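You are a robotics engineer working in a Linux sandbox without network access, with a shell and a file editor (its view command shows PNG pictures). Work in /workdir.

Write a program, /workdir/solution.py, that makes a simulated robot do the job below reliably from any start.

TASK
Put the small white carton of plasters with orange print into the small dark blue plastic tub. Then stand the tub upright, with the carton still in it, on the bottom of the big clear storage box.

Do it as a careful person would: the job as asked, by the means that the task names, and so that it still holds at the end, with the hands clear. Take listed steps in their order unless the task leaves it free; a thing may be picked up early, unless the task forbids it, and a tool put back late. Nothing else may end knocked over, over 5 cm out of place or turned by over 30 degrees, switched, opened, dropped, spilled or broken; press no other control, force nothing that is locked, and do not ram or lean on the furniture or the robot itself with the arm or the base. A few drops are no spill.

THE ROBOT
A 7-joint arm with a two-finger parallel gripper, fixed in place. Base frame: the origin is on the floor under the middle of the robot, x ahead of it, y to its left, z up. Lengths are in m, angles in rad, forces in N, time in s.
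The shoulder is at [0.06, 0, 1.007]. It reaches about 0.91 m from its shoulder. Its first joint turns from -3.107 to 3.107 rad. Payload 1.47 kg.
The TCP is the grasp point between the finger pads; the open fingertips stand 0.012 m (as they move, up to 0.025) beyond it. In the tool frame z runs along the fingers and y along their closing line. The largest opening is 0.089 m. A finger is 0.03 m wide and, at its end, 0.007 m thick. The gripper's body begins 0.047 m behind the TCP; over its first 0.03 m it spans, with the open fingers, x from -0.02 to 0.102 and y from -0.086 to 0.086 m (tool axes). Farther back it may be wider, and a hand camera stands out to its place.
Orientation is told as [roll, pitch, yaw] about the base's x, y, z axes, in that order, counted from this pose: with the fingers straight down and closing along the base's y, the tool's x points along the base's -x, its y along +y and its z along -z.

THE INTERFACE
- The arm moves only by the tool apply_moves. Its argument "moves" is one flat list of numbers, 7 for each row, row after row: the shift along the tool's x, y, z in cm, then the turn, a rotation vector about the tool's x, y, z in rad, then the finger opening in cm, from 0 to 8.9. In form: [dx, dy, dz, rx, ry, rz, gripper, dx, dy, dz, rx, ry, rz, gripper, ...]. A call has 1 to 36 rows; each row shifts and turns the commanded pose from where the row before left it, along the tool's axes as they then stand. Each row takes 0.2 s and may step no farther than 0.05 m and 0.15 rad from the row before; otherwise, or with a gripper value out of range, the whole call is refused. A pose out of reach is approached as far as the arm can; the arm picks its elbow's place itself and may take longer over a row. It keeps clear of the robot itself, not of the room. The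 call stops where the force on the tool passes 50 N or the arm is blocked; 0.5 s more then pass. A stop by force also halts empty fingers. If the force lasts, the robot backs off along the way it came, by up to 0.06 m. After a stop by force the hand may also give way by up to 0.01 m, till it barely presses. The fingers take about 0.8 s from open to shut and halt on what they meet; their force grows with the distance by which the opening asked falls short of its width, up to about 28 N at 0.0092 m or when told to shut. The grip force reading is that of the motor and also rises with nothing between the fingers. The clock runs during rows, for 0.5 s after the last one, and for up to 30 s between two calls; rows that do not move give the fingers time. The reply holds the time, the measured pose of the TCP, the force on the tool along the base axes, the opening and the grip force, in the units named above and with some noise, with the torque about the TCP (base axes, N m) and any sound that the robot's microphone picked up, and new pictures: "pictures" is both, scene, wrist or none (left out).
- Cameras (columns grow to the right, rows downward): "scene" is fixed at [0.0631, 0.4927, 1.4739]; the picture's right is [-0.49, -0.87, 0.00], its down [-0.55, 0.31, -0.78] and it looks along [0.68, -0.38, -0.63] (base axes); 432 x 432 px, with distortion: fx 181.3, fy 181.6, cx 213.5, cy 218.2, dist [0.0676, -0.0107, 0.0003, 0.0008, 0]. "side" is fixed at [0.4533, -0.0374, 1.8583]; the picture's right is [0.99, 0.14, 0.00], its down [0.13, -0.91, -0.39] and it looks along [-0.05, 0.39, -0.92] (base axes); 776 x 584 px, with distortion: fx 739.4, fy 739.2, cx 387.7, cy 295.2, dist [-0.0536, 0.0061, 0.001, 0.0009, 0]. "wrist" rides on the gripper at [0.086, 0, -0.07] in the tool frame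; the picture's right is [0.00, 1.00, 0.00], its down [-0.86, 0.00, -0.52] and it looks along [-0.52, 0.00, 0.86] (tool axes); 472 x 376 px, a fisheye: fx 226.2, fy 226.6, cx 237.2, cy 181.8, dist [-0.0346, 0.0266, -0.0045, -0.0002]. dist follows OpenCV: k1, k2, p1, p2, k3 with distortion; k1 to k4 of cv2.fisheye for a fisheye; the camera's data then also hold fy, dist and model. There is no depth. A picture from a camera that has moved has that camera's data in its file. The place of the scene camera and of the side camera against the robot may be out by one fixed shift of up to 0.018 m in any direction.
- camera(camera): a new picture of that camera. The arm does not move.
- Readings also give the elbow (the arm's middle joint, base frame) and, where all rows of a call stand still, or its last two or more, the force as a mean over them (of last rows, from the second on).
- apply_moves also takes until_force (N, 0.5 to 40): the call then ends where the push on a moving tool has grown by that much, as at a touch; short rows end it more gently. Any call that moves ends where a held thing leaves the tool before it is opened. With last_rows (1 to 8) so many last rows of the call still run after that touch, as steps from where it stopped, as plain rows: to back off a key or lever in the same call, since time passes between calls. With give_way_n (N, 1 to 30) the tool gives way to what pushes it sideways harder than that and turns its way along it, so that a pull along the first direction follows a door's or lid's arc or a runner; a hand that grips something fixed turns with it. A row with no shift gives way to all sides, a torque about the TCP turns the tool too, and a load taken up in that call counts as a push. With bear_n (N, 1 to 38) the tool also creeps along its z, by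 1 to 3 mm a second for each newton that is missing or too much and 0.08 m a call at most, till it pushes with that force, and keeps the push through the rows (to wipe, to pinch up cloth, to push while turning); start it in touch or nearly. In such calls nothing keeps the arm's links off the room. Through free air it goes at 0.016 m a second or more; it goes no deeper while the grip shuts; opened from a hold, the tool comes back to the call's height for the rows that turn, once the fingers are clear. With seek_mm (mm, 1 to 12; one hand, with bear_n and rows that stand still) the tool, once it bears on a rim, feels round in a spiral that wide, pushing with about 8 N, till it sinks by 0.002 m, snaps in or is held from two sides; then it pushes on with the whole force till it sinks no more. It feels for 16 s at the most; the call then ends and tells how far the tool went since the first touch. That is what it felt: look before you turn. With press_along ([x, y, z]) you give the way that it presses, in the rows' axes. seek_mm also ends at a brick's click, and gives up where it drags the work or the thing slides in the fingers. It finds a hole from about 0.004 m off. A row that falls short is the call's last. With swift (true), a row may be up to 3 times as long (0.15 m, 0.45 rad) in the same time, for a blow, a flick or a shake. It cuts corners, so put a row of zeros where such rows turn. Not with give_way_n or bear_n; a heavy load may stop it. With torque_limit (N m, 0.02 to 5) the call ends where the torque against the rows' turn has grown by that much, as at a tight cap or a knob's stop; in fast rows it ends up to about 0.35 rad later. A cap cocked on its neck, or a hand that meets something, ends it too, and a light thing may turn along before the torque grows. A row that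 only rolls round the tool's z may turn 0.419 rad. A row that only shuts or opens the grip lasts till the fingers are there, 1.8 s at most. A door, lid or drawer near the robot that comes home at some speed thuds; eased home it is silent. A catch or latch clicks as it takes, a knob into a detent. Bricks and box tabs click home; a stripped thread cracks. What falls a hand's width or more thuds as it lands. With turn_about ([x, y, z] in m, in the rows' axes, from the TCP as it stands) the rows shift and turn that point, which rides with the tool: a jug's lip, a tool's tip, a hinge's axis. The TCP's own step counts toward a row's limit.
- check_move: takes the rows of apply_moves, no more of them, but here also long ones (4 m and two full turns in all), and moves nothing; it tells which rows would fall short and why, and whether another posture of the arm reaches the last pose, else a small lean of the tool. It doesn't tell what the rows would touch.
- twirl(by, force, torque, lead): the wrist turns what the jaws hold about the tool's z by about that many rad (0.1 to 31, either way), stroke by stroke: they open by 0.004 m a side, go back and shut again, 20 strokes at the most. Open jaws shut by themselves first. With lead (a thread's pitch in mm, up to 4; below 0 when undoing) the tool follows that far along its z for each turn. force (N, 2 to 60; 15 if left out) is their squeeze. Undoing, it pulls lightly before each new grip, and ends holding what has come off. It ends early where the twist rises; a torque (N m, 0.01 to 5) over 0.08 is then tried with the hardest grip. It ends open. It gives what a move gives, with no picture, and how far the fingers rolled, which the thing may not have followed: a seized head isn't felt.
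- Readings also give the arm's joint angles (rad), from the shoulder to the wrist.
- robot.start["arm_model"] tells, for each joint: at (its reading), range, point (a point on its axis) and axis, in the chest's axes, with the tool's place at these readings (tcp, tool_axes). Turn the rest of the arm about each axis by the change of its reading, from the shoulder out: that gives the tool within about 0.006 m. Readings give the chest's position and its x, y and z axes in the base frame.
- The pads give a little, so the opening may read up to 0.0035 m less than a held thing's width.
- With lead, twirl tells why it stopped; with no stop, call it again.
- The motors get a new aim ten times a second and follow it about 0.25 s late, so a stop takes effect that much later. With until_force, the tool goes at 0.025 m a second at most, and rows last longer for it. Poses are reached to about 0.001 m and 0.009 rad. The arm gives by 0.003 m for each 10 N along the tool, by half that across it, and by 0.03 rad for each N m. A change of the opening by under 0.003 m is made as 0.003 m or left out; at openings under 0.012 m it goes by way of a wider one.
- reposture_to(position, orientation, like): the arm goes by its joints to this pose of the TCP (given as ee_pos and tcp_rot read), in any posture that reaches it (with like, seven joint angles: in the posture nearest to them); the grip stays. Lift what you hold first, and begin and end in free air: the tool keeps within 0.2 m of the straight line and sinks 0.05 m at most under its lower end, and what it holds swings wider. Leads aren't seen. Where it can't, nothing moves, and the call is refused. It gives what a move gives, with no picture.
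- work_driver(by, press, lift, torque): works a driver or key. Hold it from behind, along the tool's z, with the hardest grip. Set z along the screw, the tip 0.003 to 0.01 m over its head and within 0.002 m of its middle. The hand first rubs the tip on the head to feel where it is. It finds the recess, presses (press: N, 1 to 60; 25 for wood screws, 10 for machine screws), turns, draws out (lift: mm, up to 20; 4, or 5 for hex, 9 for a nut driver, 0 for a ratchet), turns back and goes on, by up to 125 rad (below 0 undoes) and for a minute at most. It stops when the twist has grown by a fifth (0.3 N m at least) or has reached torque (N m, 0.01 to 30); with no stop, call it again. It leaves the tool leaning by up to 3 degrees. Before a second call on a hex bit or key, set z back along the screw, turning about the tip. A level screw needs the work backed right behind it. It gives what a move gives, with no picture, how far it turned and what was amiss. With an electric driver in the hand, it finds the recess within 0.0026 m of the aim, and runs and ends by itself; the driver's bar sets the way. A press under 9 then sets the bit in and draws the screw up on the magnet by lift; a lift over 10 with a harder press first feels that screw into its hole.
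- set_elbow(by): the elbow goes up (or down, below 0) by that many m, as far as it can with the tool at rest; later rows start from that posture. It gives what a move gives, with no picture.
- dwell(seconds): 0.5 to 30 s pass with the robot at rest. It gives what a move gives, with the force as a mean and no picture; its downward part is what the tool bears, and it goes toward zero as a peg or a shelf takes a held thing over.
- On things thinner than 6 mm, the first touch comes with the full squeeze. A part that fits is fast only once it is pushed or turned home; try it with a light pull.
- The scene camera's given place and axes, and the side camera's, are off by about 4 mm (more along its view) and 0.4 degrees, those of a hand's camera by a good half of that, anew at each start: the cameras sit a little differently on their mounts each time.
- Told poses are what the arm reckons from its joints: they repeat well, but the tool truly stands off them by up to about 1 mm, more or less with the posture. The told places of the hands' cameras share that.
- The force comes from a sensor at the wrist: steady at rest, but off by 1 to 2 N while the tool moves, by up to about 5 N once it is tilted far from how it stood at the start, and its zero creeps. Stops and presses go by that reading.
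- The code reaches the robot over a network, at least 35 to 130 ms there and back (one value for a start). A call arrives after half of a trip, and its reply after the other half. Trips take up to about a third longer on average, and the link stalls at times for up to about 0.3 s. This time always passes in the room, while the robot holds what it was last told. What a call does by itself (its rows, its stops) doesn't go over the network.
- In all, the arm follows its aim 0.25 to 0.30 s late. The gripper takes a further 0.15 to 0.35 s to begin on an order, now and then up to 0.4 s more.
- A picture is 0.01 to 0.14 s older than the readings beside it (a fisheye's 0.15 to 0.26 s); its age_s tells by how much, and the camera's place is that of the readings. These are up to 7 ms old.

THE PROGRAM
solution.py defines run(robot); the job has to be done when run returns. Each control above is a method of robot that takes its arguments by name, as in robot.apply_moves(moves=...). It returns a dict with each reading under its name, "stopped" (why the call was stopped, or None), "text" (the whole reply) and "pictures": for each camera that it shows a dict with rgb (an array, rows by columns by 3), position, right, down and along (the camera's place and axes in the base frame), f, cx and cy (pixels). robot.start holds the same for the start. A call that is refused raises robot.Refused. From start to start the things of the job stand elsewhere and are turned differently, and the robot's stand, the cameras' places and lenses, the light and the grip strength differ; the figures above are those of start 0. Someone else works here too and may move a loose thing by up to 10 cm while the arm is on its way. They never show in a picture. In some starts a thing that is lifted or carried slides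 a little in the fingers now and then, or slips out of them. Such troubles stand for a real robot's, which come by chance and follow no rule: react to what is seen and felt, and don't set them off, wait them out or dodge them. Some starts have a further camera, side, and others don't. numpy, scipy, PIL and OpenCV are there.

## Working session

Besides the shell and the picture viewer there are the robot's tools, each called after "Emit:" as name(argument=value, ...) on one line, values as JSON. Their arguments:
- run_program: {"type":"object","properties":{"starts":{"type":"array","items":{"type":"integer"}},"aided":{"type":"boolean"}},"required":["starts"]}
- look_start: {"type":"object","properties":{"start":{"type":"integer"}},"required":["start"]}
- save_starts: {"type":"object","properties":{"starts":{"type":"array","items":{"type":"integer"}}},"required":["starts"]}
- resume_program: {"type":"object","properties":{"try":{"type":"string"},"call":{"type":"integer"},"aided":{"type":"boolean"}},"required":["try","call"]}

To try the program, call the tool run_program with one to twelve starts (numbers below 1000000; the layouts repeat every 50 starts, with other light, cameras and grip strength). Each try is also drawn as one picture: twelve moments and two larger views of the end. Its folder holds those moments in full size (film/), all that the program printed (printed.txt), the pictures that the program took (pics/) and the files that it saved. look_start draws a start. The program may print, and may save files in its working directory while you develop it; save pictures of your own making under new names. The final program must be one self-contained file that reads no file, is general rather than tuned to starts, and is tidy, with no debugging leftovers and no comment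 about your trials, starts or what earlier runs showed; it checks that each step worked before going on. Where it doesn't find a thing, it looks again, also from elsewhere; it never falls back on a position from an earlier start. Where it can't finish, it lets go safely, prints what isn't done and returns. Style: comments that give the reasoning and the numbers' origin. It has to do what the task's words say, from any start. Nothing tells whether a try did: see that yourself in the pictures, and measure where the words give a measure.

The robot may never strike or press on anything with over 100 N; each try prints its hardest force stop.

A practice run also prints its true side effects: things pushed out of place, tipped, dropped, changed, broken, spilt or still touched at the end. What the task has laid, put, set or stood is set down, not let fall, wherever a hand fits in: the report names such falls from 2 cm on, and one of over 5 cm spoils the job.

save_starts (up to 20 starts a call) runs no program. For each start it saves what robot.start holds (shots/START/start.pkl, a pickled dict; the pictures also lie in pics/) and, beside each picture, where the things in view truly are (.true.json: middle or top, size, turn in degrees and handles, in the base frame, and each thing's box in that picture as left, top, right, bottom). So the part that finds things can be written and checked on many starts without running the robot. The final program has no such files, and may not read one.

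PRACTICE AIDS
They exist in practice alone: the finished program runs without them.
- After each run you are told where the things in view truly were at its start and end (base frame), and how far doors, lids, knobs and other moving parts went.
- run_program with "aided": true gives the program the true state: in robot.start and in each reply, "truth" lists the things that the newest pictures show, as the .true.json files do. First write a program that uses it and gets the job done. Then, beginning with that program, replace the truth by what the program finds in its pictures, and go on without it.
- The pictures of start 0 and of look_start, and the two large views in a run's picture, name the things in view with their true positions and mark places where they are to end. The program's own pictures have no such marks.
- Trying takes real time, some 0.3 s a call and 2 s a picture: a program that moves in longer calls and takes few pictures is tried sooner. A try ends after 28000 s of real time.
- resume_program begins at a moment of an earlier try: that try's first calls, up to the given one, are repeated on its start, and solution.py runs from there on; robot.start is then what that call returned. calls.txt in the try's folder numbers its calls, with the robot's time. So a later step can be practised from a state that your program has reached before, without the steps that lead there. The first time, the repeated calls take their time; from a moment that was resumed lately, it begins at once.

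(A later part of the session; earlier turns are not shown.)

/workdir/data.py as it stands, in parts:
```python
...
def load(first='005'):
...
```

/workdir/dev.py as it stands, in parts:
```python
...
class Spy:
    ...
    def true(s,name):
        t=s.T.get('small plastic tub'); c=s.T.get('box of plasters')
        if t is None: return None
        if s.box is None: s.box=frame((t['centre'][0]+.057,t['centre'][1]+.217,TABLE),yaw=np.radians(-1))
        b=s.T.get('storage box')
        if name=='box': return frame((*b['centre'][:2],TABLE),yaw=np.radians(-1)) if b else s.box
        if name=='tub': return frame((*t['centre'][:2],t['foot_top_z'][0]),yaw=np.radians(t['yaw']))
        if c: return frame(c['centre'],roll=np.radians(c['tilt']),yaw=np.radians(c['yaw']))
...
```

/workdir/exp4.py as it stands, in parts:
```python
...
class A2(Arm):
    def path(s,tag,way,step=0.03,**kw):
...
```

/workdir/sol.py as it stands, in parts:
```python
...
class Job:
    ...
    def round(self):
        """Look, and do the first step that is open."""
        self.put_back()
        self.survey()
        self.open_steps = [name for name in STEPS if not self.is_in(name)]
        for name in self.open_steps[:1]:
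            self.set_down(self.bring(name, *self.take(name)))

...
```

Emit:
run_program(starts=[1022,2077,3130,4183,5236,6291,7344,8398])

```text
start 1022: the program ran to its end; ended at 218 s after 72 calls; force stops 0; side effects: none; picture: runs/024_start1022/film.png
truly, at the start (base frame, m): box of plasters middle [0.345, 0.222, 0.812], turned -8.0 degrees; small plastic tub middle [0.54, 0.232, 0.805], turned -4.0 degrees; storage box top [0.597, 0.449, 0.764], turned -1.0 degrees; left box latch middle [0.35, 0.452, 0.972], turned to 150.1 degrees (shut 0.0, open 150.0)
truly, at the end (base frame, m): box of plasters middle [0.622, 0.453, 0.819], turned 80.0 degrees; small plastic tub middle [0.583, 0.453, 0.809], turned -1.0 degrees; storage box top [0.597, 0.45, 0.764], turned -1.0 degrees; left box latch middle [0.349, 0.454, 0.972], turned to 150.2 degrees (shut 0.0, open 150.0); storage box middle [0.597, 0.45, 0.882], turned -1.0 degrees; storage box lid middle [0.6, 0.703, 0.907], turned -1.0 degrees; right box latch middle [0.836, 0.446, 0.968], turned to 176.0 degrees (shut 0.0, open 150.0)
truly, parts that move: left box latch turns from 0 (shut) to 150 (open) degrees: 150.1 at the start, 150.1 to 150.2 on the way, 150.2 at the end; right box latch turns from 0 (shut) to 150 (open) degrees: 176 at the start, 176 to 176 on the way, 176 at the end; power strip switch turns from -12 (shut) to 12 (open) degrees: -12 at the start, -12 to -12 on the way, -12 at the end
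Done: the tub stands in the box with the carton in it.

start 2077: the program ran to its end; ended at 202 s after 71 calls; force stops 0; side effects: none; picture: runs/024_start2077/film.png
truly, at the start (base frame, m): box of plasters middle [0.325, 0.285, 0.812], turned 0.0 degrees; small plastic tub middle [0.49, 0.282, 0.805], turned -4.0 degrees; storage box top [0.547, 0.499, 0.764], turned -1.0 degrees; left box latch middle [0.3, 0.502, 0.972], turned to 150.1 degrees (shut 0.0, open 150.0); face mask middle [0.339, 0.156, 0.774], its own corners [[0.264, 0.155, 0.761], [0.379, 0.23, 0.772], [0.408, 0.091, 0.788], [0.274, 0.13, 0.764]], 100% lying open; storage box middle [0.547, 0.499, 0.882], turned -1.0 degrees; face mask middle [0.421, 0.17, 0.772], its own corners [[0.485, 0.21, 0.762], [0.352, 0.222, 0.761], [0.404, 0.076, 0.772], [0.491, 0.192, 0.782]], 100% lying open; face mask middle [0.477, 0.127, 0.771], its own corners [[0.404, 0.118, 0.767], [0.52, 0.202, 0.779], [0.543, 0.061, 0.766], [0.41, 0.094, 0.767]], 100% lying open; face mask middle [0.448, 0.143, 0.763], its own corners [[0.451, 0.219, 0.761], [0.531, 0.114, 0.761], [0.38, 0.076, 0.766], [0.422, 0.216, 0.761]], 100% lying open; face mask middle [0.408, 0.065, 0.775], its own corners [[0.347, 0.031, 0.771], [0.484, 0.023, 0.768], [0.43, 0.155, 0.786], [0.331, 0.063, 0.772]], 100% lying open; face mask middle [0.507, 0.121, 0.765], its own corners [[0.486, 0.049, 0.764], [0.59, 0.139, 0.765], [0.463, 0.205, 0.762], [0.461, 0.063, 0.766]], 100% lying open; face mask middle [0.306, 0.053, 0.761], its own corners [[0.243, 0.029, 0.751], [0.362, -0.015, 0.765], [0.341, 0.139, 0.764], [0.237, 0.059, 0.734]], 100% lying open; face mask middle [0.377, 0.043, 0.782], its own corners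 [[0.46, 0.034, 0.782], [0.353, -0.041, 0.779], [0.308, 0.108, 0.779], [0.443, 0.077, 0.785]], 100% lying open; face mask middle [0.615, 0.12, 0.796], its own corners [[0.693, 0.093, 0.794], [0.574, 0.046, 0.781], [0.56, 0.199, 0.807], [0.685, 0.128, 0.797]], 100% lying open; face mask middle [0.68, 0.249, 0.787], its own corners [[0.737, 0.202, 0.78], [0.675, 0.333, 0.804], [0.593, 0.217, 0.787], [0.73, 0.193, 0.782]], 100% lying open
truly, at the end (base frame, m): box of plasters middle [0.607, 0.479, 0.819], turned 16.0 degrees; small plastic tub middle [0.565, 0.497, 0.809], turned -1.0 degrees; storage box top [0.547, 0.499, 0.764], turned -1.0 degrees; left box latch middle [0.3, 0.502, 0.972], turned to 150.1 degrees (shut 0.0, open 150.0); storage box middle [0.547, 0.499, 0.882], turned -1.0 degrees; right box latch middle [0.787, 0.496, 0.968], turned to 176.0 degrees (shut 0.0, open 150.0); face mask middle [0.68, 0.249, 0.787], its own corners [[0.737, 0.202, 0.78], [0.675, 0.333, 0.804], [0.593, 0.217, 0.787], [0.73, 0.193, 0.782]], 100% lying open; face mask middle [0.339, 0.156, 0.774], its own corners [[0.264, 0.155, 0.761], [0.379, 0.23, 0.772], [0.408, 0.091, 0.788], [0.274, 0.13, 0.764]], 100% lying open; storage box lid middle [0.551, 0.753, 0.907], turned -1.0 degrees; face mask middle [0.421, 0.17, 0.772], its own corners [[0.485, 0.21, 0.762], [0.352, 0.222, 0.761], [0.404, 0.076, 0.772], [0.491, 0.192, 0.782]], 100% lying open
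truly, parts that move: left box latch turns from 0 (shut) to 150 (open) degrees: 150.1 at the start, 150.1 to 150.1 on the way, 150.1 at the end; right box latch turns from 0 (shut) to 150 (open) degrees: 176 at the start, 176 to 176 on the way, 176 at the end; power strip switch turns from -12 (shut) to 12 (open) degrees: -12 at the start, -12 to -12 on the way, -12 at the end
Done: the tub stands in the box with the carton in it.

start 3130: the program ran to its end; ended at 202 s after 71 calls; force stops 0; side effects: none; picture: runs/024_start3130/film.png
truly, at the start (base frame, m): box of plasters middle [0.375, 0.235, 0.812], turned 0.0 degrees; small plastic tub middle [0.54, 0.232, 0.805], turned -4.0 degrees; storage box top [0.597, 0.449, 0.764], turned -1.0 degrees; left box latch middle [0.35, 0.452, 0.972], turned to 150.1 degrees (shut 0.0, open 150.0); storage box middle [0.597, 0.449, 0.882], turned -1.0 degrees; face mask middle [0.389, 0.106, 0.774], its own corners [[0.314, 0.105, 0.761], [0.429, 0.18, 0.772], [0.458, 0.041, 0.788], [0.324, 0.08, 0.764]], 100% lying open; face mask middle [0.471, 0.12, 0.772], its own corners [[0.535, 0.16, 0.762], [0.402, 0.172, 0.761], [0.454, 0.026, 0.772], [0.541, 0.142, 0.782]], 100% lying open; face mask middle [0.527, 0.077, 0.771], its own corners [[0.454, 0.068, 0.767], [0.57, 0.152, 0.779], [0.593, 0.011, 0.766], [0.46, 0.044, 0.767]], 100% lying open; face mask middle [0.557, 0.071, 0.765], its own corners [[0.536, -0.001, 0.764], [0.64, 0.089, 0.765], [0.513, 0.155, 0.762], [0.511, 0.013, 0.766]], 100% lying open; face mask middle [0.498, 0.093, 0.763], its own corners [[0.501, 0.169, 0.761], [0.581, 0.064, 0.761], [0.43, 0.026, 0.766], [0.472, 0.166, 0.761]], 100% lying open; face mask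 middle [0.665, 0.07, 0.796], its own corners [[0.743, 0.043, 0.794], [0.624, -0.004, 0.781], [0.61, 0.149, 0.807], [0.735, 0.078, 0.797]], 100% lying open; face mask middle [0.73, 0.199, 0.787], its own corners [[0.787, 0.152, 0.78], [0.725, 0.283, 0.804], [0.643, 0.167, 0.787], [0.78, 0.143, 0.782]], 100% lying open; face mask middle [0.703, 0.162, 0.794], its own corners [[0.702, 0.235, 0.799], [0.619, 0.138, 0.797], [0.768, 0.093, 0.793], [0.724, 0.235, 0.796]], 100% lying open; face mask middle [0.458, 0.015, 0.775], its own corners [[0.397, -0.019, 0.771], [0.534, -0.027, 0.768], [0.48, 0.105, 0.786], [0.381, 0.013, 0.772]], 100% lying open; face mask middle [0.686, 0.113, 0.776], its own corners [[0.74, 0.166, 0.779], [0.604, 0.133, 0.777], [0.69, 0.018, 0.767], [0.748, 0.141, 0.781]], 100% lying open; face mask middle [0.715, 0.113, 0.786], its own corners [[0.777, 0.155, 0.778], [0.721, 0.029, 0.785], [0.622, 0.132, 0.79], [0.761, 0.171, 0.778]], 100% lying open
truly, at the end (base frame, m): box of plasters middle [0.653, 0.428, 0.819], turned 8.0 degrees; small plastic tub middle [0.61, 0.446, 0.809], turned 0.0 degrees; storage box top [0.597, 0.449, 0.764], turned -1.0 degrees; left box latch middle [0.35, 0.452, 0.972], turned to 150.1 degrees (shut 0.0, open 150.0); storage box middle [0.597, 0.449, 0.882], turned -1.0 degrees; storage box lid middle [0.601, 0.703, 0.907], turned -1.0 degrees; right box latch middle [0.837, 0.446, 0.968], turned to 176.0 degrees (shut 0.0, open 150.0)
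truly, parts that move: left box latch turns from 0 (shut) to 150 (open) degrees: 150.1 at the start, 150.1 to 150.1 on the way, 150.1 at the end; right box latch turns from 0 (shut) to 150 (open) degrees: 176 at the start, 176 to 176 on the way, 176 at the end; power strip switch turns from -12 (shut) to 12 (open) degrees: -12 at the start, -12 to -12 on the way, -12 at the end
Done: the tub stands in the box with the carton in it.

start 4183: the program ran to its end; ended at 205 s after 69 calls; force stops 0; side effects: none; picture: runs/024_start4183/film.png
truly, at the start (base frame, m): box of plasters middle [0.325, 0.285, 0.812], turned 0.0 degrees; small plastic tub middle [0.49, 0.282, 0.805], turned -4.0 degrees; storage box top [0.547, 0.499, 0.764], turned -1.0 degrees; left box latch middle [0.3, 0.502, 0.972], turned to 150.1 degrees (shut 0.0, open 150.0); face mask middle [0.339, 0.156, 0.774], its own corners [[0.264, 0.155, 0.761], [0.379, 0.23, 0.772], [0.408, 0.091, 0.788], [0.274, 0.13, 0.764]], 100% lying open; face mask middle [0.421, 0.17, 0.772], its own corners [[0.485, 0.21, 0.762], [0.352, 0.222, 0.761], [0.404, 0.076, 0.772], [0.491, 0.192, 0.782]], 100% lying open; face mask middle [0.477, 0.127, 0.771], its own corners [[0.404, 0.118, 0.767], [0.52, 0.202, 0.779], [0.543, 0.061, 0.766], [0.41, 0.094, 0.767]], 100% lying open; face mask middle [0.448, 0.143, 0.763], its own corners [[0.451, 0.219, 0.761], [0.531, 0.114, 0.761], [0.38, 0.076, 0.766], [0.422, 0.216, 0.761]], 100% lying open; face mask middle [0.408, 0.065, 0.775], its own corners [[0.347, 0.031, 0.771], [0.484, 0.023, 0.768], [0.43, 0.155, 0.786], [0.331, 0.063, 0.772]], 100% lying open; face mask middle [0.507, 0.121, 0.765], its own corners [[0.486, 0.049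, 0.764], [0.59, 0.139, 0.765], [0.463, 0.205, 0.762], [0.461, 0.063, 0.766]], 100% lying open; face mask middle [0.615, 0.12, 0.796], its own corners [[0.693, 0.093, 0.794], [0.574, 0.046, 0.781], [0.56, 0.199, 0.807], [0.685, 0.128, 0.797]], 100% lying open; face mask middle [0.377, 0.043, 0.782], its own corners [[0.46, 0.034, 0.782], [0.353, -0.041, 0.779], [0.308, 0.108, 0.779], [0.443, 0.077, 0.785]], 100% lying open; face mask middle [0.306, 0.053, 0.761], its own corners [[0.243, 0.029, 0.751], [0.362, -0.015, 0.765], [0.341, 0.139, 0.764], [0.237, 0.059, 0.734]], 100% lying open; storage box middle [0.547, 0.499, 0.882], turned -1.0 degrees; face mask middle [0.495, 0.071, 0.78], its own corners [[0.488, 0.139, 0.778], [0.569, 0.027, 0.778], [0.427, 0.007, 0.774], [0.468, 0.14, 0.782]], 100% lying open; face mask middle [0.653, 0.212, 0.794], its own corners [[0.652, 0.285, 0.799], [0.569, 0.188, 0.797], [0.718, 0.143, 0.793], [0.674, 0.285, 0.796]], 100% lying open
truly, at the end (base frame, m): box of plasters middle [0.605, 0.485, 0.819], turned 17.0 degrees; small plastic tub middle [0.562, 0.5, 0.809], turned 0.0 degrees; storage box top [0.547, 0.499, 0.764], turned -1.0 degrees; left box latch middle [0.299, 0.503, 0.972], turned to 150.2 degrees (shut 0.0, open 150.0); storage box middle [0.547, 0.499, 0.882], turned -1.0 degrees; right box latch middle [0.786, 0.496, 0.968], turned to 176.0 degrees (shut 0.0, open 150.0); face mask middle [0.68, 0.249, 0.787], its own corners [[0.737, 0.202, 0.78], [0.675, 0.333, 0.804], [0.593, 0.217, 0.787], [0.73, 0.193, 0.782]], 100% lying open; face mask middle [0.339, 0.156, 0.774], its own corners [[0.264, 0.155, 0.761], [0.379, 0.23, 0.772], [0.408, 0.091, 0.788], [0.274, 0.13, 0.764]], 100% lying open; storage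 box lid middle [0.55, 0.753, 0.907], turned -1.0 degrees
truly, parts that move: left box latch turns from 0 (shut) to 150 (open) degrees: 150.1 at the start, 150.1 to 150.2 on the way, 150.2 at the end; right box latch turns from 0 (shut) to 150 (open) degrees: 176 at the start, 176 to 176 on the way, 176 at the end; power strip switch turns from -12 (shut) to 12 (open) degrees: -12 at the start, -12 to -12 on the way, -12 at the end
Done: the tub stands in the box with the carton in it.

start 5236: the program ran to its end; ended at 206 s after 70 calls; force stops 0; side effects: none; picture: runs/024_start5236/film.png
truly, at the start (base frame, m): box of plasters middle [0.325, 0.185, 0.812], turned 0.0 degrees; small plastic tub middle [0.49, 0.182, 0.805], turned -4.0 degrees; storage box top [0.547, 0.399, 0.764], turned -1.0 degrees; left box latch middle [0.3, 0.402, 0.972], turned to 150.1 degrees (shut 0.0, open 150.0); storage box middle [0.547, 0.399, 0.882], turned -1.0 degrees; face mask middle [0.339, 0.056, 0.774], its own corners [[0.264, 0.055, 0.761], [0.379, 0.13, 0.772], [0.408, -0.009, 0.788], [0.274, 0.03, 0.764]], 100% lying open; face mask middle [0.421, 0.07, 0.772], its own corners [[0.485, 0.11, 0.762], [0.352, 0.122, 0.761], [0.404, -0.024, 0.772], [0.491, 0.092, 0.782]], 100% lying open; face mask middle [0.477, 0.027, 0.771], its own corners [[0.404, 0.018, 0.767], [0.52, 0.102, 0.779], [0.543, -0.039, 0.766], [0.41, -0.006, 0.767]], 100% lying open; face mask middle [0.507, 0.021, 0.765], its own corners [[0.486, -0.051, 0.764], [0.59, 0.039, 0.765], [0.463, 0.105, 0.762], [0.461, -0.037, 0.766]], 100% lying open; face mask middle [0.448, 0.043, 0.763], its own corners [[0.451, 0.119, 0.761], [0.531, 0.014, 0.761], [0.38,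 -0.024, 0.766], [0.422, 0.116, 0.761]], 100% lying open; face mask middle [0.68, 0.149, 0.787], its own corners [[0.737, 0.102, 0.78], [0.675, 0.233, 0.804], [0.593, 0.117, 0.787], [0.73, 0.093, 0.782]], 100% lying open; face mask middle [0.615, 0.02, 0.796], its own corners [[0.693, -0.007, 0.794], [0.574, -0.054, 0.781], [0.56, 0.099, 0.807], [0.685, 0.028, 0.797]], 100% lying open; face mask middle [0.408, -0.035, 0.775], its own corners [[0.347, -0.069, 0.771], [0.484, -0.077, 0.768], [0.43, 0.055, 0.786], [0.331, -0.037, 0.772]], 100% lying open; face mask middle [0.653, 0.112, 0.794], its own corners [[0.652, 0.185, 0.799], [0.569, 0.088, 0.797], [0.718, 0.043, 0.793], [0.674, 0.185, 0.796]], 100% lying open; face mask middle [0.629, 0.1, 0.767], its own corners [[0.583, 0.038, 0.767], [0.718, 0.088, 0.765], [0.599, 0.188, 0.766], [0.565, 0.052, 0.77]], 100% lying open; face mask middle [0.636, 0.063, 0.776], its own corners [[0.69, 0.116, 0.779], [0.554, 0.083, 0.777], [0.64, -0.032, 0.767], [0.698, 0.091, 0.781]], 100% lying open
truly, at the end (base frame, m): box of plasters middle [0.604, 0.385, 0.819], turned 16.0 degrees; small plastic tub middle [0.562, 0.402, 0.809], turned 0.0 degrees; storage box top [0.547, 0.399, 0.764], turned -1.0 degrees; left box latch middle [0.3, 0.402, 0.972], turned to 150.1 degrees (shut 0.0, open 150.0); storage box middle [0.547, 0.399, 0.882], turned -1.0 degrees; storage box lid middle [0.551, 0.653, 0.907], turned -1.0 degrees; right box latch middle [0.787, 0.396, 0.968], turned to 176.0 degrees (shut 0.0, open 150.0)
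truly, parts that move: left box latch turns from 0 (shut) to 150 (open) degrees: 150.1 at the start, 150.1 to 150.1 on the way, 150.1 at the end; right box latch turns from 0 (shut) to 150 (open) degrees: 176 at the start, 176 to 176 on the way, 176 at the end; power strip switch turns from -12 (shut) to 12 (open) degrees: -12 at the start, -12 to -12 on the way, -12 at the end
Done: the tub stands in the box with the carton in it.

start 6291: the program ran to its end; ended at 203 s after 70 calls; force stops 0; side effects: none; picture: runs/024_start6291/film.png
truly, at the start (base frame, m): box of plasters middle [0.325, 0.285, 0.812], turned 0.0 degrees; small plastic tub middle [0.49, 0.282, 0.805], turned -4.0 degrees; storage box top [0.547, 0.499, 0.764], turned -1.0 degrees; face mask middle [0.377, 0.043, 0.782], its own corners [[0.46, 0.034, 0.782], [0.353, -0.041, 0.779], [0.308, 0.108, 0.779], [0.443, 0.077, 0.785]], 100% lying open; face mask middle [0.306, 0.053, 0.761], its own corners [[0.243, 0.029, 0.751], [0.362, -0.015, 0.765], [0.341, 0.139, 0.764], [0.237, 0.059, 0.734]], 100% lying open; face mask middle [0.408, 0.065, 0.775], its own corners [[0.347, 0.031, 0.771], [0.484, 0.023, 0.768], [0.43, 0.155, 0.786], [0.331, 0.063, 0.772]], 100% lying open; face mask middle [0.495, 0.071, 0.78], its own corners [[0.488, 0.139, 0.778], [0.569, 0.027, 0.778], [0.427, 0.007, 0.774], [0.468, 0.14, 0.782]], 100% lying open; face mask middle [0.339, 0.156, 0.774], its own corners [[0.264, 0.155, 0.761], [0.379, 0.23, 0.772], [0.408, 0.091, 0.788], [0.274, 0.13, 0.764]], 100% lying open; face mask middle [0.448, 0.143, 0.763], its own corners [[0.451, 0.219, 0.761], [0.531, 0.114, 0.761], [0.38, 0.076, 0.766], [0.422, 0.216, 0.761]], 100% lying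 open; face mask middle [0.421, 0.17, 0.772], its own corners [[0.485, 0.21, 0.762], [0.352, 0.222, 0.761], [0.404, 0.076, 0.772], [0.491, 0.192, 0.782]], 100% lying open; face mask middle [0.529, 0.074, 0.776], its own corners [[0.463, 0.108, 0.786], [0.516, -0.011, 0.761], [0.62, 0.101, 0.786], [0.473, 0.129, 0.782]], 100% lying open; face mask middle [0.624, 0.039, 0.794], its own corners [[0.682, 0.07, 0.796], [0.626, -0.042, 0.768], [0.534, 0.062, 0.801], [0.665, 0.108, 0.798]], 100% lying open; face mask middle [0.477, 0.127, 0.771], its own corners [[0.404, 0.118, 0.767], [0.52, 0.202, 0.779], [0.543, 0.061, 0.766], [0.41, 0.094, 0.767]], 100% lying open; face mask middle [0.615, 0.12, 0.796], its own corners [[0.693, 0.093, 0.794], [0.574, 0.046, 0.781], [0.56, 0.199, 0.807], [0.685, 0.128, 0.797]], 100% lying open; face mask middle [0.507, 0.121, 0.765], its own corners [[0.486, 0.049, 0.764], [0.59, 0.139, 0.765], [0.463, 0.205, 0.762], [0.461, 0.063, 0.766]], 100% lying open; face mask middle [0.619, 0.039, 0.781], its own corners [[0.564, 0.088, 0.793], [0.6, -0.042, 0.763], [0.711, 0.045, 0.779], [0.595, 0.102, 0.8]], 100% lying open
truly, at the end (base frame, m): box of plasters middle [0.601, 0.48, 0.819], turned 15.0 degrees; small plastic tub middle [0.564, 0.499, 0.809], turned -2.0 degrees; storage box top [0.547, 0.499, 0.764], turned -1.0 degrees; left box latch middle [0.3, 0.502, 0.972], turned to 150.1 degrees (shut 0.0, open 150.0); storage box middle [0.547, 0.499, 0.882], turned -1.0 degrees; right box latch middle [0.787, 0.496, 0.968], turned to 176.0 degrees (shut 0.0, open 150.0); face mask middle [0.68, 0.249, 0.787], its own corners [[0.737, 0.202, 0.78], [0.675, 0.333, 0.804], [0.593, 0.217, 0.787], [0.73, 0.193, 0.782]], 100% lying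 open; face mask middle [0.339, 0.156, 0.774], its own corners [[0.264, 0.155, 0.761], [0.379, 0.23, 0.772], [0.408, 0.091, 0.788], [0.274, 0.13, 0.764]], 100% lying open; storage box lid middle [0.551, 0.753, 0.907], turned -1.0 degrees
truly, parts that move: left box latch turns from 0 (shut) to 150 (open) degrees: 150.1 at the start, 150.1 to 150.1 on the way, 150.1 at the end; right box latch turns from 0 (shut) to 150 (open) degrees: 176 at the start, 176 to 176 on the way, 176 at the end; power strip switch turns from -12 (shut) to 12 (open) degrees: -12 at the start, -12 to -12 on the way, -12 at the end
Done: the tub stands in the box with the carton in it.

start 7344: the program ran to its end; ended at 203 s after 71 calls; force stops 0; side effects: none; picture: runs/024_start7344/film.png
truly, at the start (base frame, m): box of plasters middle [0.325, 0.285, 0.812], turned 0.0 degrees; small plastic tub middle [0.49, 0.282, 0.805], turned -4.0 degrees; storage box top [0.547, 0.499, 0.764], turned -1.0 degrees; face mask middle [0.377, 0.043, 0.782], its own corners [[0.46, 0.034, 0.782], [0.353, -0.041, 0.779], [0.308, 0.108, 0.779], [0.443, 0.077, 0.785]], 100% lying open; face mask middle [0.408, 0.065, 0.775], its own corners [[0.347, 0.031, 0.771], [0.484, 0.023, 0.768], [0.43, 0.155, 0.786], [0.331, 0.063, 0.772]], 100% lying open; face mask middle [0.495, 0.071, 0.78], its own corners [[0.488, 0.139, 0.778], [0.569, 0.027, 0.778], [0.427, 0.007, 0.774], [0.468, 0.14, 0.782]], 100% lying open; face mask middle [0.306, 0.053, 0.761], its own corners [[0.243, 0.029, 0.751], [0.362, -0.015, 0.765], [0.341, 0.139, 0.764], [0.237, 0.059, 0.734]], 100% lying open; face mask middle [0.339, 0.156, 0.774], its own corners [[0.264, 0.155, 0.761], [0.379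, 0.23, 0.772], [0.408, 0.091, 0.788], [0.274, 0.13, 0.764]], 100% lying open; face mask middle [0.448, 0.143, 0.763], its own corners [[0.451, 0.219, 0.761], [0.531, 0.114, 0.761], [0.38, 0.076, 0.766], [0.422, 0.216, 0.761]], 100% lying open; face mask middle [0.421, 0.17, 0.772], its own corners [[0.485, 0.21, 0.762], [0.352, 0.222, 0.761], [0.404, 0.076, 0.772], [0.491, 0.192, 0.782]], 100% lying open; face mask middle [0.529, 0.074, 0.776], its own corners [[0.463, 0.108, 0.786], [0.516, -0.011, 0.761], [0.62, 0.101, 0.786], [0.473, 0.129, 0.782]], 100% lying open; face mask middle [0.477, 0.127, 0.771], its own corners [[0.404, 0.118, 0.767], [0.52, 0.202, 0.779], [0.543, 0.061, 0.766], [0.41, 0.094, 0.767]], 100% lying open; face mask middle [0.624, 0.039, 0.794], its own corners [[0.682, 0.07, 0.796], [0.626, -0.042, 0.768], [0.534, 0.062, 0.801], [0.665, 0.108, 0.798]], 100% lying open; face mask middle [0.615, 0.12, 0.796], its own corners [[0.693, 0.093, 0.794], [0.574, 0.046, 0.781], [0.56, 0.199, 0.807], [0.685, 0.128, 0.797]], 100% lying open; face mask middle [0.507, 0.121, 0.765], its own corners [[0.486, 0.049, 0.764], [0.59, 0.139, 0.765], [0.463, 0.205, 0.762], [0.461, 0.063, 0.766]], 100% lying open; face mask middle [0.619, 0.039, 0.781], its own corners [[0.564, 0.088, 0.793], [0.6, -0.042, 0.763], [0.711, 0.045, 0.779], [0.595, 0.102, 0.8]], 100% lying open
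truly, at the end (base frame, m): box of plasters middle [0.604, 0.487, 0.819], turned 15.0 degrees; small plastic tub middle [0.564, 0.502, 0.809], turned -2.0 degrees; storage box top [0.547, 0.5, 0.764], turned -1.0 degrees; left box latch middle [0.299, 0.504, 0.972], turned to 150.2 degrees (shut 0.0, open 150.0); storage box middle [0.547, 0.5, 0.882], turned -1.0 degrees; right box latch middle [0.786, 0.496, 0.968], turned to 176.0 degrees (shut 0.0, open 150.0); face mask middle [0.68, 0.249, 0.787], its own corners [[0.737, 0.202, 0.78], [0.675, 0.333, 0.804], [0.593, 0.217, 0.787], [0.73, 0.193, 0.782]], 100% lying open; face mask middle [0.339, 0.156, 0.774], its own corners [[0.264, 0.155, 0.761], [0.379, 0.23, 0.772], [0.408, 0.091, 0.788], [0.274, 0.13, 0.764]], 100% lying open; storage box lid middle [0.55, 0.753, 0.907], turned -1.0 degrees
truly, parts that move: left box latch turns from 0 (shut) to 150 (open) degrees: 150.1 at the start, 150.1 to 150.2 on the way, 150.2 at the end; right box latch turns from 0 (shut) to 150 (open) degrees: 176 at the start, 176 to 176 on the way, 176 at the end; power strip switch turns from -12 (shut) to 12 (open) degrees: -12 at the start, -12 to -12 on the way, -12 at the end
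Done: the tub stands in the box with the carton in it.

start 8398: the program ran to its end; ended at 202 s after 71 calls; force stops 0; side effects: none; picture: runs/024_start8398/film.png
truly, at the start (base frame, m): box of plasters middle [0.325, 0.235, 0.812], turned 0.0 degrees; small plastic tub middle [0.49, 0.232, 0.805], turned -4.0 degrees; storage box top [0.547, 0.449, 0.764], turned -1.0 degrees; left box latch middle [0.3, 0.452, 0.972], turned to 150.1 degrees (shut 0.0, open 150.0); face mask middle [0.339, 0.106, 0.774], its own corners [[0.264, 0.105, 0.761], [0.379, 0.18, 0.772], [0.408, 0.041, 0.788], [0.274, 0.08, 0.764]], 100% lying open; face mask middle [0.421, 0.12, 0.772], its own corners [[0.485, 0.16, 0.762], [0.352, 0.172, 0.761], [0.404, 0.026, 0.772], [0.491, 0.142, 0.782]], 100% lying open; face mask middle [0.477, 0.077, 0.771], its own corners [[0.404, 0.068, 0.767], [0.52, 0.152, 0.779], [0.543, 0.011, 0.766], [0.41, 0.044, 0.767]], 100% lying open; storage box middle [0.547, 0.449, 0.882], turned -1.0 degrees; face mask middle [0.448, 0.093, 0.763], its own corners [[0.451, 0.169, 0.761], [0.531, 0.064, 0.761], [0.38, 0.026, 0.766], [0.422, 0.166, 0.761]], 100% lying open; face mask middle [0.507, 0.071, 0.765], its own corners [[0.486, -0.001, 0.764], [0.59, 0.089, 0.765], [0.463, 0.155, 0.762], [0.461, 0.013, 0.766]], 100% lying open; face mask middle [0.408, 0.015, 0.775], its own corners [[0.347, -0.019, 0.771], [0.484, -0.027, 0.768], [0.43, 0.105, 0.786], [0.331, 0.013, 0.772]], 100% lying open; face mask middle [0.615, 0.07, 0.796], its own corners [[0.693, 0.043, 0.794], [0.574, -0.004, 0.781], [0.56, 0.149, 0.807], [0.685, 0.078, 0.797]], 100% lying open; face mask middle [0.653, 0.162, 0.794], its own corners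 [[0.652, 0.235, 0.799], [0.569, 0.138, 0.797], [0.718, 0.093, 0.793], [0.674, 0.235, 0.796]], 100% lying open; face mask middle [0.68, 0.199, 0.787], its own corners [[0.737, 0.152, 0.78], [0.675, 0.283, 0.804], [0.593, 0.167, 0.787], [0.73, 0.143, 0.782]], 100% lying open; face mask middle [0.377, -0.007, 0.782], its own corners [[0.46, -0.016, 0.782], [0.353, -0.091, 0.779], [0.308, 0.058, 0.779], [0.443, 0.027, 0.785]], 100% lying open; face mask middle [0.306, 0.003, 0.761], its own corners [[0.243, -0.021, 0.751], [0.362, -0.065, 0.765], [0.341, 0.089, 0.764], [0.237, 0.009, 0.734]], 100% lying open
truly, at the end (base frame, m): box of plasters middle [0.6, 0.425, 0.819], turned 17.0 degrees; small plastic tub middle [0.56, 0.445, 0.809], turned -1.0 degrees; storage box top [0.547, 0.449, 0.764], turned -1.0 degrees; left box latch middle [0.3, 0.452, 0.972], turned to 150.1 degrees (shut 0.0, open 150.0); storage box middle [0.547, 0.449, 0.882], turned -1.0 degrees; right box latch middle [0.787, 0.446, 0.968], turned to 176.0 degrees (shut 0.0, open 150.0); storage box lid middle [0.551, 0.703, 0.907], turned -1.0 degrees
truly, parts that move: left box latch turns from 0 (shut) to 150 (open) degrees: 150.1 at the start, 150.1 to 150.1 on the way, 150.1 at the end; right box latch turns from 0 (shut) to 150 (open) degrees: 176 at the start, 176 to 176 on the way, 176 at the end; power strip switch turns from -12 (shut) to 12 (open) degrees: -12 at the start, -12 to -12 on the way, -12 at the end
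Done: the tub stands in the box with the carton in it.
```

```bash
cd /workdir && python - <<'EOF'
import json,glob,os,collections
L=collections.defaultdict(list)
for d in sorted(glob.glob('shots/*'),key=lambda s:int(os.path.basename(s))):
    s=int(os.path.basename(d)); T={}
    for f in glob.glob(d+'/**/*.true.json',recursive=True):
        j=json.load(open(f)); j=j if isinstance(j,list) else j.get('things',j.get('truth',[]))
        for t in j: T[t['name']]=t
    c,t=T.get('box of plasters'),T.get('small plastic tub')
    if c and t: L[(tuple(round(x,2) for x in t['centre'][:2]),tuple(round(a-b,3) for a,b in zip(c['centre'][:2],t['centre'][:2])),round(c['yaw']))].append(s)
    else: L['?'].append(s)
for k,v in L.items(): print(k,v)
EOF
cat runs/024_start1022/calls.txt | cut -c1-90 | sed -n 1,75p | awk 'NR%6==0'
```

```text
((0.54, 0.28), (-0.193, 0.006), 177) [0]
((0.49, 0.28), (-0.162, -0.01), -175) [1]
((0.54, 0.23), (-0.173, -0.015), 172) [2]
((0.54, 0.23), (-0.178, -0.021), -9) [3]
((0.49, 0.23), (-0.181, -0.006), -150) [4]
((0.49, 0.28), (-0.18, -0.001), -177) [5]
((0.44, 0.28), (-0.178, 0.004), 4) [6]
((0.49, 0.23), (-0.197, 0.0), 177) [7]
((0.44, 0.23), (-0.181, -0.022), -11) [8]
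((0.49, 0.23), (-0.163, -0.013), -176) [9]
((0.49, 0.23), (-0.188, 0.001), -177) [10]
((0.54, 0.23), (-0.185, -0.02), 171) [11]
((0.49, 0.23), (-0.178, -0.011), -36) [12]
((0.44, 0.23), (-0.196, 0.004), -4) [13]
((0.54, 0.23), (-0.166, -0.026), 175) [14]
((0.44, 0.28), (-0.185, -0.024), 4) [15]
((0.44, 0.23), (-0.198, -0.012), 171) [16]
((0.54, 0.23), (-0.169, -0.022), 166) [17]
((0.44, 0.28), (-0.18, 0.0), 7) [18]
((0.44, 0.28), (-0.165, 0.003), 0) [19]
((0.49, 0.28), (-0.181, 0.003), -170) [20]
((0.54, 0.28), (-0.191, -0.005), 174) [21]
((0.54, 0.23), (-0.195, -0.01), -8) [22]
((0.49, 0.23), (-0.17, -0.021), 0) [23]
((0.54, 0.23), (-0.165, 0.003), 0) [24, 30]
((0.44, 0.18), (-0.165, 0.003), 0) [25, 31]
((0.49, 0.18), (-0.165, 0.003), 0) [26, 32, 36]
((0.49, 0.28), (-0.165, 0.003), 0) [27, 33, 37]
((0.44, 0.23), (-0.165, 0.003), 0) [28, 34, 38]
((0.49, 0.23), (-0.165, 0.003), 0) [29, 35, 39]
6 8.0 s camera
12 17.2 s camera
18 57.5 s dwell
24 83.4 s apply_moves
30 105.4 s apply_moves
36 124.6 s dwell
42 133.6 s dwell
48 150.8 s dwell
54 166.5 s apply_moves
60 194.1 s apply_moves
66 208.6 s camera
72 217.8 s camera
```

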